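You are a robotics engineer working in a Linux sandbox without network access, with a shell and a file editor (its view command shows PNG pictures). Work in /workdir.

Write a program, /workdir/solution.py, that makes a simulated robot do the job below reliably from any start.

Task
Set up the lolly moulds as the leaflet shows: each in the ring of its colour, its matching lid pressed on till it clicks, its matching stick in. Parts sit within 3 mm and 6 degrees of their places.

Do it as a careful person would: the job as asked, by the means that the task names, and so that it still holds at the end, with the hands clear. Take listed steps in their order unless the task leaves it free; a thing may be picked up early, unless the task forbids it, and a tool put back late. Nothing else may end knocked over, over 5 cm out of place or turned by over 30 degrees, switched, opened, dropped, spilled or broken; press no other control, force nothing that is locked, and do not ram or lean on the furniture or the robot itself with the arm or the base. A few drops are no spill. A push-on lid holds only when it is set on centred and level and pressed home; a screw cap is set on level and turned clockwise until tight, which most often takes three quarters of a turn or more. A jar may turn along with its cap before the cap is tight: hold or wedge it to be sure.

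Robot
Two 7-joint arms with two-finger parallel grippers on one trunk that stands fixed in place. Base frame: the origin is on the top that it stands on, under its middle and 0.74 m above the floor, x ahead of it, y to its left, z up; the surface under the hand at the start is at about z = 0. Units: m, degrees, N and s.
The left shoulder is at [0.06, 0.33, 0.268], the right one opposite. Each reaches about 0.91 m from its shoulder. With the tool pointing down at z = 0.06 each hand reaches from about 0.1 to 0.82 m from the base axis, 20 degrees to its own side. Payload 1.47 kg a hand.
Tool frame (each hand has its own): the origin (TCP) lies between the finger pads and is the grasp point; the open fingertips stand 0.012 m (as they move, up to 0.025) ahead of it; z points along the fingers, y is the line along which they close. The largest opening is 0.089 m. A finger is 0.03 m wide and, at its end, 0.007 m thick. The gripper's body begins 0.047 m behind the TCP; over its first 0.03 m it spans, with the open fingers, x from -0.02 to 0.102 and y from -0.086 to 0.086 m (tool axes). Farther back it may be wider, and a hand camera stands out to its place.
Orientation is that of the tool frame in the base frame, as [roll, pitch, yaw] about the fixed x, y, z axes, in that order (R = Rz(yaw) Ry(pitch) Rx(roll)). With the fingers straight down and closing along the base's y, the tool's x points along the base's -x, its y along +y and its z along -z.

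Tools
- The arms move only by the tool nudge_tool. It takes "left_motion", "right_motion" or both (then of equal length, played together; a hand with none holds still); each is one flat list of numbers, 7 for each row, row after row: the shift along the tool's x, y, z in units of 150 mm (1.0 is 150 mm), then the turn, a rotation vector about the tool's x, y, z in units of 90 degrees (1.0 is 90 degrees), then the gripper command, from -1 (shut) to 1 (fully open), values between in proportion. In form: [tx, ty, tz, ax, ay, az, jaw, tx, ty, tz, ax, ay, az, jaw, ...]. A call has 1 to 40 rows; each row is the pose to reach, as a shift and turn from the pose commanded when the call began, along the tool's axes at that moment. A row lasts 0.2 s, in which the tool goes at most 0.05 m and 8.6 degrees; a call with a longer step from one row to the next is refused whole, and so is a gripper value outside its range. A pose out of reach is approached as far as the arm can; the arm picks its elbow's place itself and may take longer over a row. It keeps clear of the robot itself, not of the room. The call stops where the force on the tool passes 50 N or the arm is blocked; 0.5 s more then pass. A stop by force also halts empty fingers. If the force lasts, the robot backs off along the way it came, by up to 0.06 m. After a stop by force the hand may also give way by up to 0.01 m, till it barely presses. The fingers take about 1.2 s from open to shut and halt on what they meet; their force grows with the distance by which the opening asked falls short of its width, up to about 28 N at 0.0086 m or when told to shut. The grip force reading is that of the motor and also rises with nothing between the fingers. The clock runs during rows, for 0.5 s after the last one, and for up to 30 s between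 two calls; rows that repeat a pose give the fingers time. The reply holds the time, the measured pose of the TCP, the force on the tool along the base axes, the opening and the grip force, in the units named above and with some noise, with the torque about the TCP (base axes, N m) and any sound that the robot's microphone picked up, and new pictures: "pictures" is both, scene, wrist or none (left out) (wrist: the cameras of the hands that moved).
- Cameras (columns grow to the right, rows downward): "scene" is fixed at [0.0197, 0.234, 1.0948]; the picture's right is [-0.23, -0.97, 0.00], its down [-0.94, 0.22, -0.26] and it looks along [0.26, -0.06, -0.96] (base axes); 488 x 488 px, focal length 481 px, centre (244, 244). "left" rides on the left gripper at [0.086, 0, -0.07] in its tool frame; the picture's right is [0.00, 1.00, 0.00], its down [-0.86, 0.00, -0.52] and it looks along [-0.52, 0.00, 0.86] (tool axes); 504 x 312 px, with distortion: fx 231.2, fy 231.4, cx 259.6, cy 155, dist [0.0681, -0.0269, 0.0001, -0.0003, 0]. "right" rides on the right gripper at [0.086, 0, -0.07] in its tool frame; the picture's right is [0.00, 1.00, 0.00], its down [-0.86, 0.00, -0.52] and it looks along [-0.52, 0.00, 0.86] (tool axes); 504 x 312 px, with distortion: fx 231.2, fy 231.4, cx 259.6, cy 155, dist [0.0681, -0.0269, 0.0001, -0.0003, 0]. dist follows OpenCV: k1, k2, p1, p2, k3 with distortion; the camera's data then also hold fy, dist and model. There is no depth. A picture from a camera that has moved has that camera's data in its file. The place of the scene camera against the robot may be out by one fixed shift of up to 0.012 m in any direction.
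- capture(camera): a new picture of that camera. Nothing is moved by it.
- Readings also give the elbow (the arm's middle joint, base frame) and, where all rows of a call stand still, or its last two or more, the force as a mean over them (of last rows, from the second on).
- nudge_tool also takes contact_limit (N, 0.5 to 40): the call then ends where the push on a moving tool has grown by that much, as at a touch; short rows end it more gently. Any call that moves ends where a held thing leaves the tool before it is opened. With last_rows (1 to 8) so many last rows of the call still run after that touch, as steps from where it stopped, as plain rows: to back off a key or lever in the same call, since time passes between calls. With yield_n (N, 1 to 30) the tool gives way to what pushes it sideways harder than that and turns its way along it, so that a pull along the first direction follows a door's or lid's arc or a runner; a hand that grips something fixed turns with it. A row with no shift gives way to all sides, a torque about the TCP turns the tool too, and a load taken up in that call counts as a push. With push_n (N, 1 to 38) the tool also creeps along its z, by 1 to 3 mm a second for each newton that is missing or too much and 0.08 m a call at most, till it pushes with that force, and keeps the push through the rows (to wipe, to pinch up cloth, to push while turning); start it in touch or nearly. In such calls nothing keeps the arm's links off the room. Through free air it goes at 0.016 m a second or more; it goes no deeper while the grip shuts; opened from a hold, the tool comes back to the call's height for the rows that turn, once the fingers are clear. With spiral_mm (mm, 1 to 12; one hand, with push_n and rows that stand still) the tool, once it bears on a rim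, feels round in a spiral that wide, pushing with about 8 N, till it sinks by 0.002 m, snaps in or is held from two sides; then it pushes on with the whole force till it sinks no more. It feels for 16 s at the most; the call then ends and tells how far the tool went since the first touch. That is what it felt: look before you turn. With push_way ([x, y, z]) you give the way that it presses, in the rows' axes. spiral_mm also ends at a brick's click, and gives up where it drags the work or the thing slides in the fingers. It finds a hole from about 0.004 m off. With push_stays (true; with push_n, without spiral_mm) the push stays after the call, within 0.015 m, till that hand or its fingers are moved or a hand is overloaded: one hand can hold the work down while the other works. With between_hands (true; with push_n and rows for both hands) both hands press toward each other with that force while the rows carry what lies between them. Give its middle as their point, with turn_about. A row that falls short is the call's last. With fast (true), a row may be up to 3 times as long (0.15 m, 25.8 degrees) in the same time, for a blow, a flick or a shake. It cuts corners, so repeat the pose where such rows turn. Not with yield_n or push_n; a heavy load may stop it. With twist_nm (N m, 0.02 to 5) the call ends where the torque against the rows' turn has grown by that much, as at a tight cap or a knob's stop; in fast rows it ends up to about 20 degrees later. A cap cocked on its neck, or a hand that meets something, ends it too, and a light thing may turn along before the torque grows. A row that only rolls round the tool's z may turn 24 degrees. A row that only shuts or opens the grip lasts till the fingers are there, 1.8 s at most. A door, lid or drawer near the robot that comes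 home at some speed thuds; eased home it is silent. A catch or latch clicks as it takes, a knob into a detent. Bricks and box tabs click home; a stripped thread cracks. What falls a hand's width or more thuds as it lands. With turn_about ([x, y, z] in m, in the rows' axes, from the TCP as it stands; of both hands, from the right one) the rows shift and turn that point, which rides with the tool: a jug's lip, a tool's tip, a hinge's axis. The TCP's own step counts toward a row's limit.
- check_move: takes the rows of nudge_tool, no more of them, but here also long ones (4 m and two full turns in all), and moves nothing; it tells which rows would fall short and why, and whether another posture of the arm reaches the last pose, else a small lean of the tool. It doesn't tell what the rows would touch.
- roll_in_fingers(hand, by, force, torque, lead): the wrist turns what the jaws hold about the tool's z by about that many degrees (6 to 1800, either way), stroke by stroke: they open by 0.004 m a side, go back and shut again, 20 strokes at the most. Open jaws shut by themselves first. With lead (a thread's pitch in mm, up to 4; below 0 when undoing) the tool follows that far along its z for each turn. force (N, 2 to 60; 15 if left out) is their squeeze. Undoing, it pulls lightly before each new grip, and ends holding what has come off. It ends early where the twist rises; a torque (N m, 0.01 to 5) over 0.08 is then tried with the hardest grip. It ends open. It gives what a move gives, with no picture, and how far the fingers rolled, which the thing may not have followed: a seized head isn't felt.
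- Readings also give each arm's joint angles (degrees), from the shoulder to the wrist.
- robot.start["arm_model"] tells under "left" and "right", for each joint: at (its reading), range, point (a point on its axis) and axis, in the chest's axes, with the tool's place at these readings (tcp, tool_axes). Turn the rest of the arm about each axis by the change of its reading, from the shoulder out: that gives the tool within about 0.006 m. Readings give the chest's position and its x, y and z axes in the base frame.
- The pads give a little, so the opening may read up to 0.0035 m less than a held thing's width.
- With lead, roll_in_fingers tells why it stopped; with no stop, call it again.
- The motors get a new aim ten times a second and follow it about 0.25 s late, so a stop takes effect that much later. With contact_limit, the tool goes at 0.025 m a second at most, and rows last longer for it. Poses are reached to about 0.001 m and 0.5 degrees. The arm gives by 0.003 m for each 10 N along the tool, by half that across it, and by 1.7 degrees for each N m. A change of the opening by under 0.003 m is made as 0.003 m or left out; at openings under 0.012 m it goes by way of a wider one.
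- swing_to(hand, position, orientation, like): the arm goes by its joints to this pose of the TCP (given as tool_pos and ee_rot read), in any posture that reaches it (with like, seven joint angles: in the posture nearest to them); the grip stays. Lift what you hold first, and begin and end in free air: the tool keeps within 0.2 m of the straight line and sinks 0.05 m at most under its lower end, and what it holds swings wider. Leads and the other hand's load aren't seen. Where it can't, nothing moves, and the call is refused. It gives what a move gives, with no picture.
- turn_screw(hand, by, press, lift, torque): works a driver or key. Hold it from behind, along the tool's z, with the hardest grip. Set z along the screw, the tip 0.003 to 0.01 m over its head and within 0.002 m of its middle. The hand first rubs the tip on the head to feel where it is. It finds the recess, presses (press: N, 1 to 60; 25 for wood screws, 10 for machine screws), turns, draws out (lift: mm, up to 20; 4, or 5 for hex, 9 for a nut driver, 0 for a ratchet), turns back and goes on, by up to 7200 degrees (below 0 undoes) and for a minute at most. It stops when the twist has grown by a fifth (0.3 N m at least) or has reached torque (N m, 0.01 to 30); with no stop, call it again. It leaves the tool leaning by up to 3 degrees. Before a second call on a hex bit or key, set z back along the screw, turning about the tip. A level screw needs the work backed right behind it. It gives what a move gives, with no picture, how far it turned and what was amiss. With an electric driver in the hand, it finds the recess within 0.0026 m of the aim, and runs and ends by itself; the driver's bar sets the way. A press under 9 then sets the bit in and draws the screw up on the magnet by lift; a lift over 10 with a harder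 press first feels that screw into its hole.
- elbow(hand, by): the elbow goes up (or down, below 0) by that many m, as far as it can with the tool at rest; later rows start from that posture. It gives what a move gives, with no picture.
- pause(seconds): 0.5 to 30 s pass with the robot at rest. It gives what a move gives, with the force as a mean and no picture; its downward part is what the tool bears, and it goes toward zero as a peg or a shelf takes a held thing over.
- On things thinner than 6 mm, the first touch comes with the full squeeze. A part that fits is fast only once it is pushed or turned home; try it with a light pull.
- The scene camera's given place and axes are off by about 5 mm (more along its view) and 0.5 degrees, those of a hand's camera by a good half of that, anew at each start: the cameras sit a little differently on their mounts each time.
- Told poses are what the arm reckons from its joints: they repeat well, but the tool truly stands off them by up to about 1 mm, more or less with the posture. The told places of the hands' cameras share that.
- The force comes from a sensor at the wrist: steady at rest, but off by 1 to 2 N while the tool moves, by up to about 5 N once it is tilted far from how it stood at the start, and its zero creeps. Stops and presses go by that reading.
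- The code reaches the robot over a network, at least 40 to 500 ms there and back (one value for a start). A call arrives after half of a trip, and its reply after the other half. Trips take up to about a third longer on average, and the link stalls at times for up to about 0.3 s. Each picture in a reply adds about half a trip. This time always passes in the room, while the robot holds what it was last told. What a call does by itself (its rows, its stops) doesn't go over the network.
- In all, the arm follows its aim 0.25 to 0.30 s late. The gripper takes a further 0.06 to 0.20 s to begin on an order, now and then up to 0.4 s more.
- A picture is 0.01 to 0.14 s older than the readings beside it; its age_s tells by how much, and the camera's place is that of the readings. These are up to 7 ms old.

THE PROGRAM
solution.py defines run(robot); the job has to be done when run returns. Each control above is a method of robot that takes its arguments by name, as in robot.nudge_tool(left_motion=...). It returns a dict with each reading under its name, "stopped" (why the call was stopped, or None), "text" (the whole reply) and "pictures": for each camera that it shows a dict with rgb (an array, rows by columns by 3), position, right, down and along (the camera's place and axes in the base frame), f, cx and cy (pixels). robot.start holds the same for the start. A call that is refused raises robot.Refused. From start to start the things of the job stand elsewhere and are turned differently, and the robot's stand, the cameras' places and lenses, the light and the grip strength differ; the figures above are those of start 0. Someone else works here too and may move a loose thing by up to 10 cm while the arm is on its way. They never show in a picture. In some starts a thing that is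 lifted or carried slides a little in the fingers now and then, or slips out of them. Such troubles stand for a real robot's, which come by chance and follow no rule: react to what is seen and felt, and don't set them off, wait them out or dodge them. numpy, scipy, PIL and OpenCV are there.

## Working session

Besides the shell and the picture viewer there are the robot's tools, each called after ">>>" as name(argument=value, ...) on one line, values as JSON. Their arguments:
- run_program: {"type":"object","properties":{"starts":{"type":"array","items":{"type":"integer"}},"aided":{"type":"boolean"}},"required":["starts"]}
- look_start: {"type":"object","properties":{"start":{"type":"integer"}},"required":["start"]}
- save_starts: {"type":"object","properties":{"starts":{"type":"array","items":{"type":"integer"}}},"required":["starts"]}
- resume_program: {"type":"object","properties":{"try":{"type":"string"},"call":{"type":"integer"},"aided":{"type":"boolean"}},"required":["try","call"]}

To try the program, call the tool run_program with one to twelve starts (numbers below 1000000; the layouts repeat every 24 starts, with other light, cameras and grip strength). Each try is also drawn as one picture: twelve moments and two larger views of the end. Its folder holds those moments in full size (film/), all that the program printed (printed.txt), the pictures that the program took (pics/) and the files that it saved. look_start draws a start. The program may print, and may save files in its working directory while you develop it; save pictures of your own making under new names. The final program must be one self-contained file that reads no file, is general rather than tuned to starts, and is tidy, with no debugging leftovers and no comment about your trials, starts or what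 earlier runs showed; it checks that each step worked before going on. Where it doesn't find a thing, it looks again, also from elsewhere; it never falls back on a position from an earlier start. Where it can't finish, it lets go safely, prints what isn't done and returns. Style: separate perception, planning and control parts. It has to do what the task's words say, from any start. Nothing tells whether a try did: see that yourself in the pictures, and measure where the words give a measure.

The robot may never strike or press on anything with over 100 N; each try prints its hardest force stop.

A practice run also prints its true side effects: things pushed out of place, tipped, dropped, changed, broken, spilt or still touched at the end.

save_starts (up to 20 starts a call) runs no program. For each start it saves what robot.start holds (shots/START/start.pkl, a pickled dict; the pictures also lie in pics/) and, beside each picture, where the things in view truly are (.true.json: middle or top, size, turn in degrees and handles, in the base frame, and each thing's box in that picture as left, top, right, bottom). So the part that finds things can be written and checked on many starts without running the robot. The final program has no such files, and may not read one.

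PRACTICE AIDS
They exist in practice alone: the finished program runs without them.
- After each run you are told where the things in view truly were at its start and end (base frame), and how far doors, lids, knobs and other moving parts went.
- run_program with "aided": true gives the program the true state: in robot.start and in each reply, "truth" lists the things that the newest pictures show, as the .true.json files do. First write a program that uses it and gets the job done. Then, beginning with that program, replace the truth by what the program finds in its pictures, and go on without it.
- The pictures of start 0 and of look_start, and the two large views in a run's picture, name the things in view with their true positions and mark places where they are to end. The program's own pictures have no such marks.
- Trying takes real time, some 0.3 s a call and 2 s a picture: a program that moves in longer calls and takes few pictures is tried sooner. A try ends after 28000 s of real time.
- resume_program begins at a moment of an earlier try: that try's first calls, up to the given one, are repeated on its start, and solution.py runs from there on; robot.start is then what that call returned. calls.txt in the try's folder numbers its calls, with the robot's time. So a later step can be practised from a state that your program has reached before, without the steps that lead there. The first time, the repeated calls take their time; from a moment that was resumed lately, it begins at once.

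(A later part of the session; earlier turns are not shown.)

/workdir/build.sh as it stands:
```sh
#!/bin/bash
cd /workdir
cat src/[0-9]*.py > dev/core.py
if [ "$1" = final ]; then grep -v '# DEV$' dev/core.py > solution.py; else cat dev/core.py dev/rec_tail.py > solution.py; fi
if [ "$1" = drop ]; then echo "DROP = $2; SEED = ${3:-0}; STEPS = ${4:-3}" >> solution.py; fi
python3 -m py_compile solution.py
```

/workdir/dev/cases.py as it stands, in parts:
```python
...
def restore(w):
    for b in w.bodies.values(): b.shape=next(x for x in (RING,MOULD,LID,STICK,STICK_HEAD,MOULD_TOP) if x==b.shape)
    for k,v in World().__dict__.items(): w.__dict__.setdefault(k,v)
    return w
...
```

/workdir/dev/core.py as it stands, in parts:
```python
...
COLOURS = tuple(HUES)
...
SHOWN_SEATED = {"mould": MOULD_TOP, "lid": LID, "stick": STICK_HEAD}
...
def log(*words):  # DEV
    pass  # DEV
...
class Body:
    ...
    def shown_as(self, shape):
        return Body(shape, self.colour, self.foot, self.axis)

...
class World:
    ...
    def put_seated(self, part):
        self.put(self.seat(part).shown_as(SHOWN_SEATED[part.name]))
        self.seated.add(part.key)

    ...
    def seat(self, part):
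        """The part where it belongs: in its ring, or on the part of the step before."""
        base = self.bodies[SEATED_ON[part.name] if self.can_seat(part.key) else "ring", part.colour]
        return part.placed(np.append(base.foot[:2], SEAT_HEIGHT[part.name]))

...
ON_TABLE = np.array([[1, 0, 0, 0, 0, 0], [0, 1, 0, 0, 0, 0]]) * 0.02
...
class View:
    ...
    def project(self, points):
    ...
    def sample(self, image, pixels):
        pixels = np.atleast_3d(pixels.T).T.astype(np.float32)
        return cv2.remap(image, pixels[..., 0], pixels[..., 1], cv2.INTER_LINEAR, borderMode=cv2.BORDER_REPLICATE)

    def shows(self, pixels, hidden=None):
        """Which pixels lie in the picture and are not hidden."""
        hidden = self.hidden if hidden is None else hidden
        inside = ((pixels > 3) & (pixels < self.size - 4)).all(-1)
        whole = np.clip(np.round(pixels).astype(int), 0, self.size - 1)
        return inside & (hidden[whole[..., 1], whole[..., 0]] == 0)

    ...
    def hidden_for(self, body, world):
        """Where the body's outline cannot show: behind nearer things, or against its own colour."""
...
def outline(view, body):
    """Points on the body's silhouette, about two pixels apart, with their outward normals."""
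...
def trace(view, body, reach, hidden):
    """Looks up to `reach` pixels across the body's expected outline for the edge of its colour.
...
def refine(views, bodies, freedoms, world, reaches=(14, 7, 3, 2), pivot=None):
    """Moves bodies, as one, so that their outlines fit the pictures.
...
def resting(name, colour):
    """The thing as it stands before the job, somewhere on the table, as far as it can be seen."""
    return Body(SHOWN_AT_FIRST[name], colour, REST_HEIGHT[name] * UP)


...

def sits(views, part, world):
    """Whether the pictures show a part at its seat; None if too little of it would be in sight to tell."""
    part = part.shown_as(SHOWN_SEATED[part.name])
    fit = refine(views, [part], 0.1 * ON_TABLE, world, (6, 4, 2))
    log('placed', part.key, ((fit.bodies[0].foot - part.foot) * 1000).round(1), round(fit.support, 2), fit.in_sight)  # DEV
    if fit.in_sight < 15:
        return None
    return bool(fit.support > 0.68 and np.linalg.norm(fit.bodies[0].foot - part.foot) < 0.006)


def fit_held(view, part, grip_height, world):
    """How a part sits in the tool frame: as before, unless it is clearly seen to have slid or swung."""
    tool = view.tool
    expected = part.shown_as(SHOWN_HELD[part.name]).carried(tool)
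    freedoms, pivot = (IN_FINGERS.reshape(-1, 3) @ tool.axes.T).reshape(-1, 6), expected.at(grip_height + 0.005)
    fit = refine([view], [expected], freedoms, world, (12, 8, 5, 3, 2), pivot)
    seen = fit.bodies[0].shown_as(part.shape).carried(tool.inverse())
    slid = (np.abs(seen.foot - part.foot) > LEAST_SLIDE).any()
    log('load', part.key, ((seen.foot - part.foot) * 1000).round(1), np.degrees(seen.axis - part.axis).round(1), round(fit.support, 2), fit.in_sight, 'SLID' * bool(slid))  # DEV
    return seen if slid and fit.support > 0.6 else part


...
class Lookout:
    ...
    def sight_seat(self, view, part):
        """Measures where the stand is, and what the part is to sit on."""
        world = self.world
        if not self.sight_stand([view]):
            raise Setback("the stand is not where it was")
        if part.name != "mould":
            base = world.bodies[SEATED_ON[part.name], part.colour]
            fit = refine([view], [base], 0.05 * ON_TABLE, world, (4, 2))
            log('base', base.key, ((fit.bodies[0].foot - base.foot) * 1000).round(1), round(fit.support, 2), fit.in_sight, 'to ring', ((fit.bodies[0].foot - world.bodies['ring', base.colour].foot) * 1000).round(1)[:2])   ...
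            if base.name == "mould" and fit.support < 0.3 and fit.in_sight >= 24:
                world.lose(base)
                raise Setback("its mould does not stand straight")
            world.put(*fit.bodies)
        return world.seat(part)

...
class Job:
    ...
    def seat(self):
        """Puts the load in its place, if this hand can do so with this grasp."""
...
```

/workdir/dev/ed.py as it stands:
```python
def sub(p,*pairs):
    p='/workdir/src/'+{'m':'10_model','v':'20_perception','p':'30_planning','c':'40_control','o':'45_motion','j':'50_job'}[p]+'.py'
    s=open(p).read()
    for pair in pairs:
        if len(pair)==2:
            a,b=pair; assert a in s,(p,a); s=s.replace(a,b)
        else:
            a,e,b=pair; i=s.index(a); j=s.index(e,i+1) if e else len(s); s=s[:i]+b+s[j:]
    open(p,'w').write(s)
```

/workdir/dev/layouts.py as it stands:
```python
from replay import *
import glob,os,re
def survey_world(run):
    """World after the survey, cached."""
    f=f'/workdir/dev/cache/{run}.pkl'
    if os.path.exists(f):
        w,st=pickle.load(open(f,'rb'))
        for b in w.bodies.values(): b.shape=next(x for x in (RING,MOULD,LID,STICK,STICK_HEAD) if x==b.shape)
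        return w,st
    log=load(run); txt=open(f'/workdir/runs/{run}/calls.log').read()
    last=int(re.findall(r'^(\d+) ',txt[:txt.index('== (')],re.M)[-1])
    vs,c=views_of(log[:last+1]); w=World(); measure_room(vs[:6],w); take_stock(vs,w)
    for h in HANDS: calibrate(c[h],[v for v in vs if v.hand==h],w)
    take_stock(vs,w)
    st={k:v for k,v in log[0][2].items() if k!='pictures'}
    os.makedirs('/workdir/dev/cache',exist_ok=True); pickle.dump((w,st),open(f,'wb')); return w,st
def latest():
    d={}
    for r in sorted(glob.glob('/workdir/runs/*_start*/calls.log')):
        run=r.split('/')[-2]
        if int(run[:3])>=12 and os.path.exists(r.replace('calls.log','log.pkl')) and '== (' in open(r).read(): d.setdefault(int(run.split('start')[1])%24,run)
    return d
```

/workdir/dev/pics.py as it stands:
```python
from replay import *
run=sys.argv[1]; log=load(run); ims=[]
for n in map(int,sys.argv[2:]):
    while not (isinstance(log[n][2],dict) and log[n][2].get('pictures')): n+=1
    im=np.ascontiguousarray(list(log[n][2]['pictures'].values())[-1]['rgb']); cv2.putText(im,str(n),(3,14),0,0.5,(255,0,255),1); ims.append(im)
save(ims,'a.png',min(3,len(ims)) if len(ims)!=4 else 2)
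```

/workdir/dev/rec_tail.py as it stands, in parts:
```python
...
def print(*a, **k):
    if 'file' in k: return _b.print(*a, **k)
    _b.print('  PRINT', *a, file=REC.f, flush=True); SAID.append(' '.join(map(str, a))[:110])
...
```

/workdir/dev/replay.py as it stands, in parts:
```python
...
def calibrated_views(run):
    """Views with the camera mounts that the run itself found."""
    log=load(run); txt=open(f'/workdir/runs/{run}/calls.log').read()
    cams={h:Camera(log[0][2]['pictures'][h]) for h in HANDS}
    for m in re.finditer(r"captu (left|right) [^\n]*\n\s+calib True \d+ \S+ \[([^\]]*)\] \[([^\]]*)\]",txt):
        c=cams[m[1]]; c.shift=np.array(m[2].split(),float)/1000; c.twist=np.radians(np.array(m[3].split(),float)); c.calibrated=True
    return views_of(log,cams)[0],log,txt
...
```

>>> run_program(starts=[72,73,74,75,76,77,78,79,80,81,82,83], aided=true)

```text
start 72: the program ran to its end; ended at 547 s after 326 calls; force stops 0; side effects: none; picture: runs/026_start72/film.png
truly, at the start (base frame, m): lolly stand middle [0.26, 0.19, 0.021], turned -90.0 degrees; red lolly mould middle [0.416, 0.27, 0.038], turned 172.0 degrees; red lolly stick middle [0.395, -0.019, 0.064], turned -90.0 degrees; orange lolly mould middle [0.458, 0.464, 0.038], turned 90.0 degrees; orange lolly stick middle [0.395, 0.095, 0.064], turned -90.0 degrees; yellow lolly mould middle [0.182, 0.42, 0.038], turned 169.0 degrees; yellow lolly stick middle [0.395, -0.057, 0.064], turned -90.0 degrees; green lolly mould middle [0.469, 0.146, 0.038], turned 57.0 degrees; green lolly stick middle [0.395, -0.095, 0.064], turned -90.0 degrees; blue lolly mould middle [0.264, 0.354, 0.038], turned 23.0 degrees; blue lolly stick middle [0.395, 0.057, 0.064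], turned -90.0 degrees; purple lolly mould middle [0.474, 0.35, 0.038], turned 179.0 degrees; purple lolly stick middle [0.395, 0.019, 0.064], turned -90.0 degrees; red mould lid middle [0.263, -0.275, 0.012], turned 49.0 degrees; orange mould lid middle [0.486, 0.018, 0.012], turned 37.0 degrees; green mould lid middle [0.276, 0.01, 0.012], turned 154.0 degrees
truly, at the end (base frame, m): lolly stand middle [0.26, 0.19, 0.021], turned -90.0 degrees; red lolly mould middle [0.294, 0.258, 0.044], turned 156.0 degrees; red lolly stick middle [0.294, 0.257, 0.079], turned -73.0 degrees; orange lolly mould middle [0.295, 0.19, 0.044], turned 59.0 degrees; orange lolly stick middle [0.296, 0.19, 0.079], turned -105.0 degrees; yellow lolly mould middle [0.294, 0.122, 0.044], turned 109.0 degrees; yellow lolly stick middle [0.295, 0.122, 0.079], turned -78.0 degrees; green lolly mould middle [0.226, 0.258, 0.044], turned 30.0 degrees; green lolly stick middle [0.226, 0.258, 0.079], turned 30.0 degrees; blue lolly mould middle [0.226, 0.19, 0.044], turned -22.0 degrees; blue lolly stick middle [0.226, 0.19, 0.079], turned -104.0 degrees; purple lolly mould middle [0.226, 0.122, 0.044], turned 102.0 degrees; purple lolly stick middle [0.226, 0.122, 0.079], turned -90.0 degrees; red mould lid middle [0.294, 0.258, 0.083], turned 123.0 degrees; orange mould lid middle [0.295, 0.19, 0.083], turned 82.0 degrees; yellow mould lid middle [0.294, 0.122, 0.083], turned 87.0 degrees
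1 lines; last: All six moulds are set up.

start 73: the program ran to its end; ended at 598 s after 327 calls; force stops 0; side effects: none; picture: runs/026_start73/film.png
truly, at the start (base frame, m): lolly stand middle [0.176, -0.013, 0.021], turned -4.0 degrees; red lolly mould middle [0.304, 0.217, 0.038], turned -164.0 degrees; red lolly stick middle [0.395, -0.219, 0.064], turned -90.0 degrees; orange lolly mould middle [0.215, 0.121, 0.038], turned -86.0 degrees; orange lolly stick middle [0.395, -0.105, 0.064], turned -90.0 degrees; yellow lolly mould middle [0.302, 0.349, 0.038], turned 107.0 degrees; yellow lolly stick middle [0.395, -0.257, 0.064], turned -90.0 degrees; green lolly mould middle [0.455, 0.141, 0.038], turned -152.0 degrees; green lolly stick middle [0.395, -0.295, 0.064], turned -90.0 degrees; blue lolly mould middle [0.399, 0.313, 0.038], turned -153.0 degrees; blue lolly stick middle [0.395, -0.143, 0.064], turned -90.0 degrees; purple lolly mould middle [0.179, 0.233, 0.038], turned 33.0 degrees; purple lolly stick middle [0.395, -0.181, 0.064], turned -90.0 degrees; red mould lid middle [0.481, -0.135, 0.012], turned 147.0 degrees; orange mould lid middle [0.574, -0.144, 0.012], turned -39.0 degrees; yellow mould lid middle [0.368, 0.112, 0.012], turned -173.0 degrees
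truly, at the end (base frame, m): lolly stand middle [0.176, -0.013, 0.021], turned -4.0 degrees; red lolly mould middle [0.111, 0.026, 0.044], turned -148.0 degrees; red lolly stick middle [0.111, 0.026, 0.079], turned 14.0 degrees; orange lolly mould middle [0.179, 0.022, 0.044], turned -85.0 degrees; orange lolly stick middle [0.179, 0.022, 0.079], turned -59.0 degrees; yellow lolly mould middle [0.247, 0.017, 0.044], turned 120.0 degrees; yellow lolly stick middle [0.247, 0.017, 0.079], turned -90.0 degrees; green lolly mould middle [0.105, -0.042, 0.044], turned -107.0 degrees; green lolly stick middle [0.106, -0.041, 0.079], turned 150.0 degrees; blue lolly mould middle [0.174, -0.046, 0.044], turned 179.0 degrees; blue lolly stick middle [0.175, -0.046, 0.079], turned 0.0 degrees; purple lolly mould middle [0.242, -0.051, 0.044], turned 1.0 degrees; purple lolly stick middle [0.242, -0.051, 0.079], turned -31.0 degrees; red mould lid middle [0.111, 0.026, 0.083], turned -41.0 degrees; orange mould lid middle [0.179, 0.022, 0.083], turned -69.0 degrees; yellow mould lid middle [0.247, 0.017, 0.083], turned 142.0 degrees
2 lines; last: All six moulds are set up.

start 74: the program ran to its end; ended at 543 s after 340 calls; force stops 0; side effects: none; picture: runs/026_start74/film.png
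truly, at the start (base frame, m): lolly stand middle [0.258, -0.003, 0.021], turned -94.0 degrees; red lolly mould middle [0.425, 0.334, 0.038], turned 164.0 degrees; red lolly stick middle [0.394, -0.213, 0.064], turned -88.0 degrees; orange lolly mould middle [0.399, 0.068, 0.038], turned 57.0 degrees; orange lolly stick middle [0.39, -0.099, 0.064], turned -88.0 degrees; yellow lolly mould middle [0.127, 0.183, 0.038], turned -49.0 degrees; yellow lolly stick middle [0.396, -0.251, 0.064], turned -88.0 degrees; green lolly mould middle [0.311, 0.369, 0.038], turned 73.0 degrees; green lolly stick middle [0.397, -0.289, 0.064], turned -88.0 degrees; blue lolly mould middle [0.471, -0.011, 0.038], turned -175.0 degrees; blue lolly stick middle [0.392, -0.137, 0.064], turned -88.0 degrees; purple lolly mould middle [0.304, 0.264, 0.038], turned 35.0 degrees; purple lolly stick middle [0.393, -0.175, 0.064], turned -88.0 degrees; red mould lid middle [0.28, -0.309, 0.012], turned -120.0 degrees; orange mould lid middle [0.456, -0.416, 0.012], turned 27.0 degrees; yellow mould lid middle [0.561, -0.028, 0.012], turned 26.0 degrees
truly, at the end (base frame, m): lolly stand middle [0.258, -0.003, 0.021], turned -94.0 degrees; red lolly mould middle [0.297, 0.062, 0.044], turned 118.0 degrees; red lolly stick middle [0.298, 0.062, 0.079], turned -118.0 degrees; orange lolly mould middle [0.292, -0.005, 0.044], turned 102.0 degrees; orange lolly stick middle [0.292, -0.005, 0.079], turned -74.0 degrees; yellow lolly mould middle [0.288, -0.074, 0.044], turned -65.0 degrees; yellow lolly stick middle [0.288, -0.073, 0.079], turned 2.0 degrees; green lolly mould middle [0.228, 0.066, 0.044], turned 13.0 degrees; green lolly stick middle [0.229, 0.067, 0.079], turned -89.0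 degrees; blue lolly mould middle [0.224, -0.001, 0.044], turned -131.0 degrees; blue lolly stick middle [0.224, -0.001, 0.079], turned -88.0 degrees; purple lolly mould middle [0.22, -0.069, 0.044], turned -41.0 degrees; purple lolly stick middle [0.221, -0.07, 0.079], turned -89.0 degrees; red mould lid middle [0.297, 0.062, 0.083], turned -106.0 degrees; orange mould lid middle [0.292, -0.005, 0.083], turned 116.0 degrees; yellow mould lid middle [0.288, -0.074, 0.083], turned 25.0 degrees
1 lines; last: All six moulds are set up.

start 75: the program ran to its end; ended at 603 s after 335 calls; force stops 0; side effects: none; picture: runs/026_start75/film.png
truly, at the start (base frame, m): lolly stand middle [0.26, 0.09, 0.021], turned -90.0 degrees; red lolly mould middle [0.447, 0.125, 0.038], turned 123.0 degrees; red lolly stick middle [0.387, -0.125, 0.064], turned -87.0 degrees; orange lolly mould middle [0.255, 0.411, 0.038], turned -121.0 degrees; orange lolly stick middle [0.381, -0.012, 0.064], turned -87.0 degrees; yellow lolly mould middle [0.146, 0.232, 0.038], turned 101.0 degrees; yellow lolly stick middle [0.389, -0.163, 0.064], turned -87.0 degrees; green lolly mould middle [0.29, 0.267, 0.038], turned 125.0 degrees; green lolly stick middle [0.391, -0.201, 0.064], turned -87.0 degrees; blue lolly mould middle [0.381, 0.332, 0.038], turned 6.0 degrees; blue lolly stick middle [0.383, -0.05, 0.064], turned -87.0 degrees; purple lolly mould middle [0.328, 0.505, 0.038], turned -132.0 degrees; purple lolly stick middle [0.385, -0.087, 0.064], turned -87.0 degrees; red mould lid middle [0.271, -0.147, 0.012], turned -11.0 degrees; yellow mould lid middle [0.522, 0.027, 0.012], turned 79.0 degrees; green mould lid middle [0.522, -0.055, 0.012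], turned 58.0 degrees
truly, at the end (base frame, m): lolly stand middle [0.26, 0.09, 0.021], turned -90.0 degrees; red lolly mould middle [0.295, 0.158, 0.044], turned 138.0 degrees; red lolly stick middle [0.295, 0.158, 0.079], turned -28.0 degrees; orange lolly mould middle [0.294, 0.089, 0.044], turned -134.0 degrees; orange lolly stick middle [0.294, 0.09, 0.079], turned -87.0 degrees; yellow lolly mould middle [0.295, 0.022, 0.044], turned -140.0 degrees; yellow lolly stick middle [0.295, 0.022, 0.079], turned -87.0 degrees; green lolly mould middle [0.227, 0.157, 0.044], turned -146.0 degrees; green lolly stick middle [0.227, 0.157, 0.079], turned 4.0 degrees; blue lolly mould middle [0.226, 0.089, 0.044], turned -69.0 degrees; blue lolly stick middle [0.226, 0.09, 0.079], turned -57.0 degrees; purple lolly mould middle [0.226, 0.023, 0.044], turned 139.0 degrees; purple lolly stick middle [0.226, 0.023, 0.079], turned -103.0 degrees; red mould lid middle [0.295, 0.158, 0.083], turned -86.0 degrees; orange mould lid middle [0.294, 0.089, 0.083], turned -160.0 degrees; yellow mould lid middle [0.295, 0.022, 0.083], turned 4.0 degrees
1 lines; last: All six moulds are set up.

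start 76: the program ran to its end; ended at 547 s after 351 calls; force stops 0; side effects: none; picture: runs/026_start76/film.png
truly, at the start (base frame, m): lolly stand middle [0.188, -0.104, 0.021], turned -61.0 degrees; red lolly mould middle [0.266, 0.133, 0.038], turned 152.0 degrees; red lolly stick middle [0.47, -0.265, 0.064], turned -93.0 degrees; orange lolly mould middle [0.48, 0.188, 0.038], turned -125.0 degrees; orange lolly stick middle [0.477, -0.151, 0.064], turned -93.0 degrees; yellow lolly mould middle [0.484, 0.065, 0.038], turned 67.0 degrees; yellow lolly stick middle [0.468, -0.303, 0.064], turned -93.0 degrees; green lolly mould middle [0.152, 0.12, 0.038], turned -86.0 degrees; green lolly stick middle [0.466, -0.341, 0.064], turned -93.0 degrees; blue lolly mould middle [0.195, 0.229, 0.038], turned 170.0 degrees; blue lolly stick middle [0.475, -0.189, 0.064], turned -93.0 degrees; purple lolly mould middle [0.401, 0.256, 0.038], turned -92.0 degrees; purple lolly stick middle [0.473, -0.227, 0.064], turned -93.0 degrees; orange mould lid middle [0.249, -0.509, 0.012], turned 22.0 degrees; yellow mould lid middle [0.309, -0.399, 0.012], turned -105.0 degrees; green mould lid middle [0.014, -0.204, 0.012], turned 112.0 degrees
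truly, at the end (base frame, m): lolly stand middle [0.188, -0.104, 0.021], turned -61.0 degrees; red lolly mould middle [0.185, -0.028, 0.044], turned 61.0 degrees; red lolly stick middle [0.185, -0.027, 0.079], turned -34.0 degrees; orange lolly mould middle [0.218, -0.087, 0.044], turned -93.0 degrees; orange lolly stick middle [0.218, -0.086, 0.079], turned -48.0 degrees; yellow lolly mould middle [0.251, -0.147, 0.044], turned 37.0 degrees; yellow lolly stick middle [0.251, -0.147, 0.079], turned -34.0 degrees; green lolly mould middle [0.125, -0.061, 0.044], turned -70.0 degrees; green lolly stick middle [0.125, -0.06, 0.079], turned -49.0 degrees; blue lolly mould middle [0.159, -0.12, 0.044], turned -25.0 degrees; blue lolly stick middle [0.159, -0.12, 0.079], turned -63.0 degrees; purple lolly mould middle [0.191, -0.18, 0.044], turned 33.0 degrees; purple lolly stick middle [0.192, -0.18, 0.079], turned -63.0 degrees; red mould lid middle [0.185, -0.028, 0.083], turned -60.0 degrees; orange mould lid middle [0.218, -0.087, 0.083], turned 21.0 degrees; yellow mould lid middle [0.251, -0.147, 0.083], turned -60.0 degrees
2 lines; last: All six moulds are set up.

start 77: the program ran to its end; ended at 638 s after 358 calls; force stops 0; side effects: none; picture: runs/026_start77/film.png
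truly, at the start (base frame, m): lolly stand middle [0.209, 0.167, 0.021], turned -15.0 degrees; red lolly mould middle [0.368, 0.322, 0.038], turned -137.0 degrees; red lolly stick middle [0.395, -0.069, 0.064], turned -90.0 degrees; orange lolly mould middle [0.175, 0.419, 0.038], turned -76.0 degrees; orange lolly stick middle [0.395, 0.045, 0.064], turned -90.0 degrees; yellow lolly mould middle [0.342, 0.564, 0.038], turned 36.0 degrees; yellow lolly stick middle [0.395, -0.107, 0.064], turned -90.0 degrees; green lolly mould middle [0.255, 0.306, 0.038], turned 17.0 degrees; green lolly stick middle [0.395, -0.145, 0.064], turned -90.0 degrees; blue lolly mould middle [0.384, 0.241, 0.038], turned 78.0 degrees; blue lolly stick middle [0.395, 0.007, 0.064], turned -90.0 degrees; purple lolly mould middle [0.092, 0.501, 0.038], turned 42.0 degrees; purple lolly stick middle [0.395, -0.031, 0.064], turned -90.0 degrees; red mould lid middle [0.135, -0.056, 0.012], turned 152.0 degrees; orange mould lid middle [0.323, -0.226, 0.012], turned -150.0 degrees; yellow mould lid middle [0.38, 0.123, 0.012], turned 60.0 degrees
truly, at the end (base frame, m): lolly stand middle [0.209, 0.167, 0.021], turned -15.0 degrees; red lolly mould middle [0.153, 0.216, 0.044], turned 67.0 degrees; red lolly stick middle [0.152, 0.216, 0.079], turned 63.0 degrees; orange lolly mould middle [0.218, 0.2, 0.044], turned -32.0 degrees; orange lolly stick middle [0.219, 0.199, 0.079], turned -73.0 degrees; yellow lolly mould middle [0.284, 0.182, 0.044], turned -55.0 degrees; yellow lolly stick middle [0.284, 0.182, 0.079], turned -105.0 degrees; green lolly mould middle [0.134, 0.151, 0.044], turned 121.0 degrees; green lolly stick middle [0.134, 0.152, 0.079], turned -151.0 degrees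; blue lolly mould middle [0.2, 0.134, 0.044], turned 62.0 degrees; blue lolly stick middle [0.2, 0.134, 0.079], turned -72.0 degrees; purple lolly mould middle [0.266, 0.115, 0.044], turned -76.0 degrees; purple lolly stick middle [0.266, 0.116, 0.079], turned -15.0 degrees; red mould lid middle [0.153, 0.216, 0.083], turned 138.0 degrees; orange mould lid middle [0.218, 0.2, 0.083], turned -79.0 degrees; yellow mould lid middle [0.284, 0.182, 0.083], turned 59.0 degrees
1 lines; last: All six moulds are set up.

start 78: the program ran to its end; ended at 632 s after 336 calls; force stops 0; side effects: none; picture: runs/026_start78/film.png
truly, at the start (base frame, m): lolly stand middle [0.2, -0.015, 0.021], turned -23.0 degrees; red lolly mould middle [0.301, 0.185, 0.038], turned -130.0 degrees; red lolly stick middle [0.434, -0.151, 0.064], turned -112.0 degrees; orange lolly mould middle [0.166, 0.228, 0.038], turned -22.0 degrees; orange lolly stick middle [0.476, -0.045, 0.064], turned -112.0 degrees; yellow lolly mould middle [0.476, 0.126, 0.038], turned -2.0 degrees; yellow lolly stick middle [0.42, -0.186, 0.064], turned -112.0 degrees; green lolly mould middle [0.398, 0.059, 0.038], turned 53.0 degrees; green lolly stick middle [0.406, -0.221, 0.064], turned -112.0 degrees; blue lolly mould middle [0.219, 0.324, 0.038], turned 77.0 degrees; blue lolly stick middle [0.462, -0.08, 0.064], turned -112.0 degrees; purple lolly mould middle [0.374, 0.204, 0.038], turned 106.0 degrees; purple lolly stick middle [0.448, -0.115, 0.064], turned -112.0 degrees; red mould lid middle [0.019, -0.163, 0.012], turned 11.0 degrees; orange mould lid middle [0.116, -0.19, 0.012], turned 132.0 degrees; yellow mould lid middle [0.474, 0.053, 0.012], turned -84.0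 degrees
truly, at the end (base frame, m): lolly stand middle [0.201, -0.015, 0.021], turned -23.0 degrees; red lolly mould middle [0.151, 0.043, 0.044], turned 125.0 degrees; red lolly stick middle [0.151, 0.043, 0.079], turned -115.0 degrees; orange lolly mould middle [0.215, 0.016, 0.044], turned 39.0 degrees; orange lolly stick middle [0.215, 0.016, 0.079], turned -111.0 degrees; yellow lolly mould middle [0.277, -0.01, 0.044], turned -3.0 degrees; yellow lolly stick middle [0.277, -0.01, 0.079], turned -52.0 degrees; green lolly mould middle [0.125, -0.02, 0.044], turned 113.0 degrees; green lolly stick middle [0.125, -0.019, 0.079], turned -7.0 degrees; blue lolly mould middle [0.188, -0.047, 0.044], turned 77.0 degrees; blue lolly stick middle [0.188, -0.046, 0.079], turned -37.0 degrees; purple lolly mould middle [0.249, -0.073, 0.044], turned 90.0 degrees; purple lolly stick middle [0.249, -0.073, 0.079], turned -19.0 degrees; red mould lid middle [0.151, 0.043, 0.083], turned -124.0 degrees; orange mould lid middle [0.215, 0.016, 0.083], turned 118.0 degrees; yellow mould lid middle [0.277, -0.01, 0.083], turned -98.0 degrees
3 lines; last: All six moulds are set up.

start 79: the program ran to its end; ended at 528 s after 328 calls; force stops 0; side effects: none; picture: runs/026_start79/film.png
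truly, at the start (base frame, m): lolly stand middle [0.26, 0.19, 0.021], turned -90.0 degrees; red lolly mould middle [0.38, 0.174, 0.038], turned -168.0 degrees; red lolly stick middle [0.45, -0.039, 0.064], turned -82.0 degrees; orange lolly mould middle [0.436, 0.259, 0.038], turned 52.0 degrees; orange lolly stick middle [0.435, 0.074, 0.064], turned -82.0 degrees; yellow lolly mould middle [0.345, 0.45, 0.038], turned 149.0 degrees; yellow lolly stick middle [0.455, -0.077, 0.064], turned -82.0 degrees; green lolly mould middle [0.256, 0.46, 0.038], turned 137.0 degrees; green lolly stick middle [0.46, -0.114, 0.064], turned -82.0 degrees; blue lolly mould middle [0.238, 0.369, 0.038], turned -156.0 degrees; blue lolly stick middle [0.44, 0.036, 0.064], turned -82.0 degrees; purple lolly mould middle [0.188, 0.555, 0.038], turned -37.0 degrees; purple lolly stick middle [0.445, -0.001, 0.064], turned -82.0 degrees; red mould lid middle [0.078, 0.194, 0.012], turned -153.0 degrees; orange mould lid middle [0.276, 0.026, 0.012], turned 103.0 degrees; yellow mould lid middle [0.139, 0.115, 0.012], turned 77.0 degrees
truly, at the end (base frame, m): lolly stand middle [0.26, 0.19, 0.021], turned -90.0 degrees; red lolly mould middle [0.294, 0.258, 0.044], turned -151.0 degrees; red lolly stick middle [0.294, 0.258, 0.079], turned -8.0 degrees; orange lolly mould middle [0.295, 0.191, 0.044], turned -7.0 degrees; orange lolly stick middle [0.295, 0.191, 0.079], turned -67.0 degrees; yellow lolly mould middle [0.295, 0.122, 0.044], turned 46.0 degrees; yellow lolly stick middle [0.295, 0.122, 0.079], turned -9.0 degrees; green lolly mould middle [0.227, 0.258, 0.044], turned 93.0 degrees; green lolly stick middle [0.227, 0.258, 0.079], turned -67.0 degrees; blue lolly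 mould middle [0.226, 0.19, 0.044], turned -113.0 degrees; blue lolly stick middle [0.227, 0.191, 0.079], turned -68.0 degrees; purple lolly mould middle [0.227, 0.122, 0.044], turned -109.0 degrees; purple lolly stick middle [0.228, 0.122, 0.079], turned -113.0 degrees; red mould lid middle [0.294, 0.258, 0.083], turned -106.0 degrees; orange mould lid middle [0.295, 0.191, 0.083], turned -154.0 degrees; yellow mould lid middle [0.295, 0.122, 0.083], turned 121.0 degrees
1 lines; last: All six moulds are set up.

start 80: the program ran to its end; ended at 599 s after 345 calls; force stops 0; side effects: none; picture: runs/026_start80/film.png
truly, at the start (base frame, m): lolly stand middle [0.182, -0.03, 0.021], turned -167.0 degrees; red lolly mould middle [0.229, 0.187, 0.038], turned 116.0 degrees; red lolly stick middle [0.384, -0.312, 0.064], turned -86.0 degrees; orange lolly mould middle [0.11, 0.193, 0.038], turned -45.0 degrees; orange lolly stick middle [0.377, -0.198, 0.064], turned -86.0 degrees; yellow lolly mould middle [0.309, 0.23, 0.038], turned 82.0 degrees; yellow lolly stick middle [0.387, -0.35, 0.064], turned -86.0 degrees; green lolly mould middle [0.395, 0.071, 0.038], turned 132.0 degrees; green lolly stick middle [0.389, -0.388, 0.064], turned -86.0 degrees; blue lolly mould middle [0.351, 0.148, 0.038], turned 88.0 degrees; blue lolly stick middle [0.379, -0.236, 0.064], turned -86.0 degrees; purple lolly mould middle [0.486, -0.073, 0.038], turned -67.0 degrees; purple lolly stick middle [0.382, -0.274, 0.064], turned -86.0 degrees; red mould lid middle [0.517, -0.163, 0.012], turned -16.0 degrees; orange mould lid middle [0.259, -0.265, 0.012], turned 28.0 degrees; yellow mould lid middle [0.391, -0.015, 0.012], turned -98.0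 degrees
truly, at the end (base frame, m): lolly stand middle [0.182, -0.03, 0.021], turned -167.0 degrees; red lolly mould middle [0.257, -0.047, 0.044], turned 84.0 degrees; red lolly stick middle [0.257, -0.047, 0.079], turned 48.0 degrees; orange lolly mould middle [0.19, -0.063, 0.044], turned -93.0 degrees; orange lolly stick middle [0.19, -0.062, 0.079], turned -42.0 degrees; yellow lolly mould middle [0.124, -0.078, 0.044], turned -38.0 degrees; yellow lolly stick middle [0.124, -0.077, 0.079], turned -102.0 degrees; green lolly mould middle [0.24, 0.018, 0.044], turned -122.0 degrees; green lolly stick middle [0.24, 0.018, 0.079], turned 20.0 degrees; blue lolly mould middle [0.175, 0.003, 0.044], turned -61.0 degrees; blue lolly stick middle [0.175, 0.003, 0.079], turned 4.0 degrees; purple lolly mould middle [0.108, -0.012, 0.044], turned -141.0 degrees; purple lolly stick middle [0.108, -0.011, 0.079], turned 139.0 degrees; red mould lid middle [0.257, -0.047, 0.083], turned 42.0 degrees; orange mould lid middle [0.19, -0.063, 0.083], turned 148.0 degrees; yellow mould lid middle [0.124, -0.078, 0.083], turned -38.0 degrees
2 lines; last: All six moulds are set up.

start 81: the program ran to its end; ended at 546 s after 355 calls; force stops 0; side effects: none; picture: runs/026_start81/film.png
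truly, at the start (base frame, m): lolly stand middle [0.187, -0.111, 0.021], turned -19.0 degrees; red lolly mould middle [0.275, 0.045, 0.038], turned 136.0 degrees; red lolly stick middle [0.306, -0.397, 0.064], turned -91.0 degrees; orange lolly mould middle [0.437, -0.009, 0.038], turned 86.0 degrees; orange lolly stick middle [0.308, -0.283, 0.064], turned -91.0 degrees; yellow lolly mould middle [0.421, 0.137, 0.038], turned -89.0 degrees; yellow lolly stick middle [0.306, -0.435, 0.064], turned -91.0 degrees; green lolly mould middle [0.401, -0.084, 0.038], turned 44.0 degrees; green lolly stick middle [0.305, -0.473, 0.064], turned -91.0 degrees; blue lolly mould middle [0.41, -0.171, 0.038], turned -29.0 degrees; blue lolly stick middle [0.308, -0.321, 0.064], turned -91.0 degrees; purple lolly mould middle [0.353, 0.059, 0.038], turned -159.0 degrees; purple lolly stick middle [0.307, -0.359, 0.064], turned -91.0 degrees; red mould lid middle [0.375, -0.61, 0.012], turned 135.0 degrees; orange mould lid middle [0.07, -0.507, 0.012], turned 51.0 degrees; yellow mould lid middle [0.393, -0.377, 0.012], turned -138.0 degrees
truly, at the end (base frame, m): lolly stand middle [0.187, -0.111, 0.021], turned -19.0 degrees; red lolly mould middle [0.133, -0.056, 0.044], turned 167.0 degrees; red lolly stick middle [0.134, -0.056, 0.079], turned -121.0 degrees; orange lolly mould middle [0.198, -0.079, 0.044], turned -8.0 degrees; orange lolly stick middle [0.197, -0.079, 0.079], turned -16.0 degrees; yellow lolly mould middle [0.262, -0.102, 0.044], turned -134.0 degrees; yellow lolly stick middle [0.262, -0.103, 0.079], turned -17.0 degrees; green lolly mould middle [0.111, -0.121, 0.044], turned -151.0 degrees; green lolly stick middle [0.112, -0.121, 0.079],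 turned -15.0 degrees; blue lolly mould middle [0.176, -0.143, 0.044], turned -74.0 degrees; blue lolly stick middle [0.175, -0.144, 0.079], turned -16.0 degrees; purple lolly mould middle [0.24, -0.166, 0.044], turned -159.0 degrees; purple lolly stick middle [0.24, -0.165, 0.079], turned -121.0 degrees; red mould lid middle [0.133, -0.056, 0.083], turned -149.0 degrees; orange mould lid middle [0.198, -0.079, 0.083], turned 153.0 degrees; yellow mould lid middle [0.262, -0.102, 0.083], turned -108.0 degrees
3 lines; last: All six moulds are set up.

start 82: the program ran to its end; ended at 566 s after 361 calls; force stops 0; side effects: none; picture: runs/026_start82/film.png
truly, at the start (base frame, m): lolly stand middle [0.247, 0.175, 0.021], turned -76.0 degrees; red lolly mould middle [0.114, 0.503, 0.038], turned 132.0 degrees; red lolly stick middle [0.395, -0.036, 0.064], turned -94.0 degrees; orange lolly mould middle [0.157, 0.605, 0.038], turned -165.0 degrees; orange lolly stick middle [0.403, 0.078, 0.064], turned -94.0 degrees; yellow lolly mould middle [0.405, 0.415, 0.038], turned -112.0 degrees; yellow lolly stick middle [0.393, -0.074, 0.064], turned -94.0 degrees; green lolly mould middle [0.38, 0.49, 0.038], turned -89.0 degrees; green lolly stick middle [0.39, -0.112, 0.064], turned -94.0 degrees; blue lolly mould middle [0.214, 0.384, 0.038], turned -124.0 degrees; blue lolly stick middle [0.4, 0.04, 0.064], turned -94.0 degrees; purple lolly mould middle [0.33, 0.338, 0.038], turned -92.0 degrees; purple lolly stick middle [0.398, 0.002, 0.064], turned -94.0 degrees; red mould lid middle [0.205, -0.003, 0.012], turned -172.0 degrees; orange mould lid middle [0.307, -0.131, 0.012], turned -155.0 degrees; yellow mould lid middle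 [0.399, 0.221, 0.012], turned 151.0 degrees
truly, at the end (base frame, m): lolly stand middle [0.247, 0.175, 0.021], turned -76.0 degrees; red lolly mould middle [0.264, 0.248, 0.044], turned 73.0 degrees; red lolly stick middle [0.265, 0.248, 0.079], turned -93.0 degrees; orange lolly mould middle [0.28, 0.183, 0.044], turned 152.0 degrees; orange lolly stick middle [0.281, 0.183, 0.079], turned -38.0 degrees; yellow lolly mould middle [0.297, 0.117, 0.044], turned 141.0 degrees; yellow lolly stick middle [0.298, 0.117, 0.079], turned -78.0 degrees; green lolly mould middle [0.198, 0.233, 0.044], turned 122.0 degrees; green lolly stick middle [0.198, 0.232, 0.079], turned -78.0 degrees; blue lolly mould middle [0.215, 0.166, 0.044], turned -108.0 degrees; blue lolly stick middle [0.215, 0.166, 0.079], turned -64.0 degrees; purple lolly mould middle [0.231, 0.1, 0.044], turned -121.0 degrees; purple lolly stick middle [0.231, 0.1, 0.079], turned -109.0 degrees; red mould lid middle [0.264, 0.248, 0.083], turned -82.0 degrees; orange mould lid middle [0.28, 0.183, 0.083], turned -109.0 degrees; yellow mould lid middle [0.297, 0.117, 0.083], turned 178.0 degrees
3 lines; last: All six moulds are set up.

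start 83: the program ran to its end; ended at 553 s after 359 calls; force stops 0; side effects: none; picture: runs/026_start83/film.png
truly, at the start (base frame, m): lolly stand middle [0.257, -0.091, 0.021], turned -88.0 degrees; red lolly mould middle [0.452, 0.15, 0.038], turned -154.0 degrees; red lolly stick middle [0.382, -0.323, 0.064], turned -90.0 degrees; orange lolly mould middle [0.3, 0.288, 0.038], turned -23.0 degrees; orange lolly stick middle [0.382, -0.209, 0.064], turned -90.0 degrees; yellow lolly mould middle [0.444, 0.037, 0.038], turned -156.0 degrees; yellow lolly stick middle [0.382, -0.361, 0.064], turned -90.0 degrees; green lolly mould middle [0.46, -0.132, 0.038], turned -74.0 degrees; green lolly stick middle [0.382, -0.399, 0.064], turned -90.0 degrees; blue lolly mould middle [0.219, 0.072, 0.038], turned 49.0 degrees; blue lolly stick middle [0.382, -0.247, 0.064], turned -90.0 degrees; purple lolly mould middle [0.096, 0.107, 0.038], turned -44.0 degrees; purple lolly stick middle [0.382, -0.285, 0.064], turned -90.0 degrees; red mould lid middle [0.285, -0.406, 0.012], turned -55.0 degrees; orange mould lid middle [0.43, -0.488, 0.012], turned -37.0 degrees; yellow mould lid middle [0.138, -0.408, 0.012], turned -38.0 degrees
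truly, at the end (base frame, m): lolly stand middle [0.257, -0.091, 0.021], turned -88.0 degrees; red lolly mould middle [0.289, -0.022, 0.044], turned -137.0 degrees; red lolly stick middle [0.288, -0.022, 0.079], turned -89.0 degrees; orange lolly mould middle [0.29, -0.089, 0.044], turned -81.0 degrees; orange lolly stick middle [0.291, -0.089, 0.079], turned -59.0 degrees; yellow lolly mould middle [0.294, -0.158, 0.044], turned -171.0 degrees; yellow lolly stick middle [0.294, -0.157, 0.079], turned -90.0 degrees; green lolly mould middle [0.22, -0.024, 0.044], turned -89.0 degrees; green lolly stick middle [0.22, -0.025, 0.079], turned -57.0 degrees; blue lolly mould middle [0.222, -0.093, 0.044], turned -86.0 degrees; blue lolly stick middle [0.223, -0.092, 0.079], turned 1.0 degrees; purple lolly mould middle [0.225, -0.16, 0.044], turned -60.0 degrees; purple lolly stick middle [0.225, -0.16, 0.079], turned -58.0 degrees; red mould lid middle [0.289, -0.022, 0.083], turned 36.0 degrees; orange mould lid middle [0.29, -0.089, 0.083], turned 68.0 degrees; yellow mould lid middle [0.294, -0.158, 0.083], turned 7.0 degrees
2 lines; last: All six moulds are set up.
```

```bash
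cd /workdir && cp -r src src_026 && python3 dev/sum3.py 026 | cut -c1-200; for f in runs/026*/calls.log; do tail -12 $f | grep "placed ('stick'" | awk '{printf "%s/%s ", $(NF-1), $NF}'; echo; done
```

```text
## 026_start72
   326 PRINT All six moulds are set up.
   purple mould slid@73
## 026_start73
   327 PRINT All six moulds are set up.
   green mould "it is not seen in its place"@57
## 026_start74
   340 PRINT All six moulds are set up.
## 026_start75
   335 PRINT All six moulds are set up.
## 026_start76
   351 PRINT All six moulds are set up.
   purple mould gone "something has been moved"@53 up(l0S)
## 026_start77
   358 PRINT All six moulds are set up.
## 026_start78
   183 PRINT swing failed right [123. -73. -33. 157. -30.  99.  43.] [144. -86. -44. 160. -40. 111.  26.] [139. -81. -42. 160. -38. 107. 
   336 PRINT All six moulds are set up.
   green mould "it is not seen in its place"@43
## 026_start79
   328 PRINT All six moulds are set up.
## 026_start80
   345 PRINT All six moulds are set up.
   purple mould "it is not seen in its place"@124
## 026_start81
   355 PRINT All six moulds are set up.
   red lid gone "something has been moved"@145 up(r0S) gone "something has been moved"@149 up(r0S)
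## 026_start82
   361 PRINT All six moulds are set up.
   red mould gone "something has been moved"@122 up(l20S) gone "something has been moved"@128 up(l20S)
## 026_start83
   359 PRINT All six moulds are set up.
   red lid gone "it is not where it was"@164 up(r0S)
0.91/23 0.97/29 0.95/41 0.78/37 1.0/27 1.0/27 
0.95/38 0.0/3 1.0/10 1.0/24 0.0/0 1.0/50 
0.0/0 1.0/73 1.0/58 0.95/74 1.0/58 1.0/49 
0.0/0 1.0/50 1.0/53 0.99/67 1.0/55 1.0/40 
1.0/27 1.0/27 1.0/21 1.0/28 1.0/29 1.0/28 
1.0/53 1.0/42 0.0/3 1.0/45 1.0/39 1.0/67 
0.98/53 1.0/29 0.0/0 0.98/42 1.0/64 1.0/74 
1.0/13 0.98/53 1.0/52 1.0/67 1.0/40 0.94/31 
0.97/36 1.0/26 0.96/24 1.0/13 0.98/46 1.0/11 
0.76/42 1.0/24 0.57/14 1.0/27 1.0/51 1.0/68 
0.0/5 0.77/35 1.0/48 0.91/64 0.98/42 0.86/36 
0.0/7 1.0/65 1.0/49 1.0/41 1.0/29 1.0/34 
```

```bash
cd /workdir && grep -h "placed ('mould'" runs/026*/calls.log | awk '$(NF-1)<0.8 && $NF>=15' ; echo; grep -h "placed ('mould'" runs/02[0-5]*/calls.log | awk '$(NF-1)<0.75 && $(NF-1)>0 && $NF>=15' | head; cd dev; python3 pics.py 026_start73 57 && cp a.png m0.png && python3 pics.py 026_start78 43 && cp a.png m1.png && python3 pics.py 026_start80 124 && python3 -c "
import cv2,numpy as np
cv2.imwrite('a.png',np.hstack([cv2.imread(f) for f in ('m0.png','m1.png','a.png')]))"
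```

```text
      placed ('mould', 'green') [0. 0. 0.] 0.0 25
      placed ('mould', 'green') [0.4 0.6 0. ] 0.62 26
      placed ('mould', 'purple') [0. 0. 0.] 0.0 20

      placed ('mould', 'blue') [0.2 0.5 0. ] 0.04 80
      placed ('mould', 'purple') [ 0.5 -0.5  0. ] 0.74 38
```

View /workdir/dev/a.png

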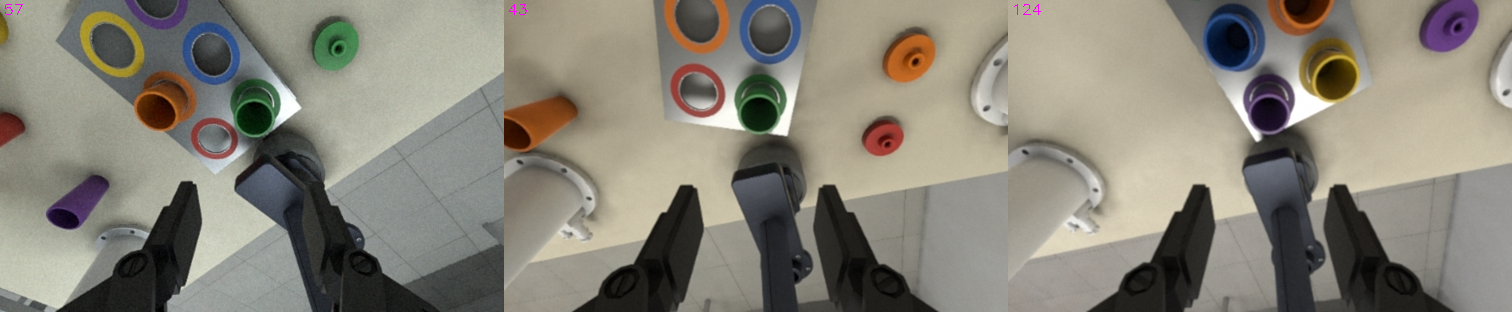

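```bash
cd /workdir/dev && cat > t_base.py <<'EOF'
from cases import *
for run,calls,key in (('026_start73',[57],('mould','green')),('026_start78',[43],('mould','green')),('026_start80',[124],('mould','purple'))):
    w,st=survey_world(run); w=restore(w)
    w.put_seated(resting(*key))
    vs,log_,txt=calibrated_views(run)
    for v in vs:
        if v.call in calls:
            b=w.bodies[key]; h=v.hidden_for(b,w)
            for r in (6,4,2):
                e=trace(v,b,r,h); print(run,r,e.expected,e.misses.round(1))
            p,n=outline(v,b); px=v.project(p); s=v.shows(px,h)&v.shows(px+2*n,h); k=np.flatnonzero(s)[s.sum()//2]
            print(v.sample(v.strengths[b.colour],px[k]+np.arange(-6,7)[:,None]*n[k]).ravel().round(2))
            for fr,re_ in ((.05,(4,2)),(.1,(6,4,2))):
                f=refine([v],[b],fr*ON_TABLE,w,re_); print('  ',round(f.support,2),f.in_sight,((f.bodies[0].foot-b.foot)*1000).round(1))
EOF
python3 t_base.py
```

```text
026_start73 6 25 [0.1 0.2 0.5 0.5 0.6 1.1 0.9]
026_start73 4 25 [-1.  -0.5 -0.9 -0.9 -0.9 -0.7  0.5  0.5  0.4  0.5  1.   1.1  1.2  1.1
  0.9]
026_start73 2 25 [-0.7 -0.5 -0.4 -0.5 -0.3 -0.2 -0.1  0.1  0.2  0.1  0.5  0.8  0.5  0.8
  0.8  0.8  0.8  0.9  1.   1.1  1.2  1.1  0.9]
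[0.78 0.75 0.72 0.57 0.37 0.28 0.25 0.21 0.12 0.02 0.   0.   0.  ]
   0.93 27 [0.3 1.1 0. ]
   0.0 25 [0. 0. 0.]
026_start78 6 26 [-1.5 -1.4 -1.4 -1.2 -0.  -0.1  0.1 -0.   0.   0.   0.3]
026_start78 4 26 [-1.4 -1.3 -1.5 -1.5 -1.5 -1.1 -1.4 -1.2 -1.  -0.  -0.  -0.1  0.1  0.2
  0.   0.   0.3]
026_start78 2 26 [-1.1 -1.  -0.8 -1.  -0.8 -0.8 -0.6 -0.7 -0.2 -0.   0.   0.3  0.4  0.4
 -0.2 -0.1 -0.1 -0.1  0.2  0.2  0.1  0.1  0.2  0.5  0.4  0.6]
[0.63 0.6  0.5  0.32 0.23 0.19 0.17 0.14 0.   0.   0.   0.   0.  ]
   0.65 26 [0.6 0.6 0. ]
   0.6 25 [0.7 0.6 0. ]
026_start80 6 20 [-2.7 -2.7]
026_start80 4 20 [-2.7 -2.7 -0.2]
026_start80 2 20 [ 0.1  0.3  0.7  0.9  1.2  1.2  0.7  0.2  0.3  0.1 -0.1 -0.2 -0.2]
[0.61 0.56 0.48 0.36 0.26 0.21 0.17 0.11 0.07 0.   0.   0.   0.  ]
   0.0 20 [0. 0. 0.]
   0.0 20 [0. 0. 0.]
```

```bash
cd /workdir/dev && cat > _e.py <<'EOF'
from ed import sub
sub('v',
('def sits(views','def fit_held','''def fit_seated(views, part, world):
    """The best fit of a part at its seat. Glare can pale a rim so that only a narrow search finds its outer edge."""
    fits = [refine(views, [part.shown_as(SHOWN_SEATED[part.name])], 0.05 * ON_TABLE, world, (reach, 2))
            for reach in (4, 2)]
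    return max(fits, key=lambda fit: fit.support)


def sits(views, part, world):
    """Whether the pictures show a part at its seat; None if too little of it would be in sight to tell."""
    fit = fit_seated(views, part, world)
    log('placed', part.key, ((fit.bodies[0].foot - part.foot) * 1000).round(1), round(fit.support, 2), fit.in_sight)  # DEV
    return bool(fit.support > 0.58) if fit.in_sight >= 15 else None


'''))
sub('j',
('fit = refine([view], [base], 0.05 * ON_TABLE, world, (4, 2))','fit = fit_seated([view], base, world)'))
EOF
python3 _e.py; cd ..; ./build.sh; cd dev; cat > t_base.py <<'EOF'
from cases import *
for run,calls,key in (('026_start73',[57],('mould','green')),('026_start78',[43],('mould','green')),('026_start80',[124],('mould','purple')),('025_start47',[271],('mould','blue'))):
    w,st=survey_world(run); w=restore(w)
    w.put_seated(resting(*key))
    vs,log_,txt=calibrated_views(run)
    for v in vs:
        if v.call in calls: f=fit_seated([v],w.bodies[key],w); print(round(f.support,2),f.in_sight)
    # empty rings in the survey pictures must not count as filled
    w,st=survey_world(run); w=restore(w)
    print([(round(float((f:=fit_seated(vs[:12],w.seat(resting('mould',c)),w)).support),2),f.in_sight) for c in COLOURS])
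EOF
python3 t_base.py; python3 names.py core.py; cd ..; grep -n -A3 "gone (" runs/026_start8[12]/calls.log | grep -v "err \[" | cut -c17-150
```

```text
1.0 27
[(0.0, 197), (0.0, 230), (0.0, 270), (0.0, 175), (0.0, 224), (0.0, 228)]
1.0 27
[(0.0, 266), (0.0, 238), (0.0, 310), (0.0, 206), (0.0, 223), (0.0, 196)]
0.85 20
[(0.0, 233), (0.0, 156), (0.0, 110), (0.0, 209), (0.0, 165), (0.0, 110)]
0.0 4
[(0.0, 185), (0.0, 190), (0.0, 202), (0.0, 167), (0.0, 211), (0.0, 183)]
undefined set() set()
unused {'words'}
long [971, 1218, 1327, 1390, 2045]
/calls.log:267:      gone ('lid', 'red') [ 374. -610.    0.] 0.0
/calls.log-268-      found ('lid', 'red') [ 382. -668.   -0.] 1
/calls.log-269-  PRINT red lid: something has been moved
/calls.log-270-146 240.9 cpu0.0 pause right {'seconds': 1.0} [0.3737, -0.6102, 0.0599] 0.0336 [0.2, -0.1, 0.1]   

/calls.log:277:      gone ('lid', 'red') [ 382. -668.   -0.] 0.5
/calls.log-278-      found ('lid', 'red') [ 383. -688.    0.] 1
/calls.log-279-  PRINT red lid: something has been moved
/calls.log-280-150 245.7 cpu0.0 pause right {'seconds': 1.0} [0.3828, -0.668, 0.1854] 0.0336 [-0.1, -0.3, 0.5]   

/calls.log:214:      gone ('mould', 'red') [113. 503.  -0.] 0.0
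/calls.log-215-      found ('mould', 'red') [ 55. 491.   0.] 1
/calls.log-216-  PRINT red mould: something has been moved
/calls.log-217-123 197.2 cpu0.0 pause right {'seconds': 1.0} [0.4745, -0.2418, 0.552] 0.0888 [0.1, -0.4, -0.4]   

/calls.log:227:      gone ('mould', 'red') [ 55. 491.   0.] 0.33
/calls.log-228-      found ('mould', 'red') [ 31. 486.  -0.] 1
/calls.log-229-  PRINT red mould: something has been moved
/calls.log-230-129 206.3 cpu0.0 pause right {'seconds': 1.0} [0.4745, -0.2418, 0.552] 0.0888 [0.3, -0.2, -0.5]   
```

```bash
cd /workdir/dev && for n in 971 1218 1327 1390 2045; do sed -n ${n}p core.py; done; grep -n "for other in\|other\.\(middle\|key\|colour\)\|\[other\]\|, other\b" core.py
```

```text
        middles, axes = np.tile(middles[best], (14, 1)) + 0.005 * steps[0], unit(np.tile(axes[best], (14, 1)) + 0.25 * steps[1])
                      sphere_gaps(hand[:, len(self.gripper):], HAND_GUARD[:, 3], self.robot[:, :3], self.robot[:, 3])], 0)
                              for heading in (-45, 15, 60) for twist in (0, 45) for lean, bend in ((0, 90), (-15, 125))])
    """The load as it touches the table at that tilt, with its middle over the origin; None if the hand is in the way."""
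        keys = [(name, colour) for colour in COLOURS if (name, colour) not in world.seated and world.can_seat((name, colour))]
557:        for other in world.bodies.values():
558:            to_other = other.middle - self.position
560:            if in_line and other.key != body.key and (other.colour == body.colour or to_other @ to_other < ray @ ray):
616:        for other in set(range(len(rims))) - {piece}:
617:            free &= [cv2.pointPolygonTest(flats[other][hulls[other]], tuple(pixel), True) < -1.5 for pixel in pixels]
1304:            for other in set(range(len(nodes))) - reached:
1305:                so_far = gone + lengths[node, other]
1306:                heapq.heappush(queue, (so_far + (other != 1) * lengths[other, 1], so_far, other, trail + (node,)))
1815:        for hand in (self.motion.hand, other(self.motion.hand)):
```

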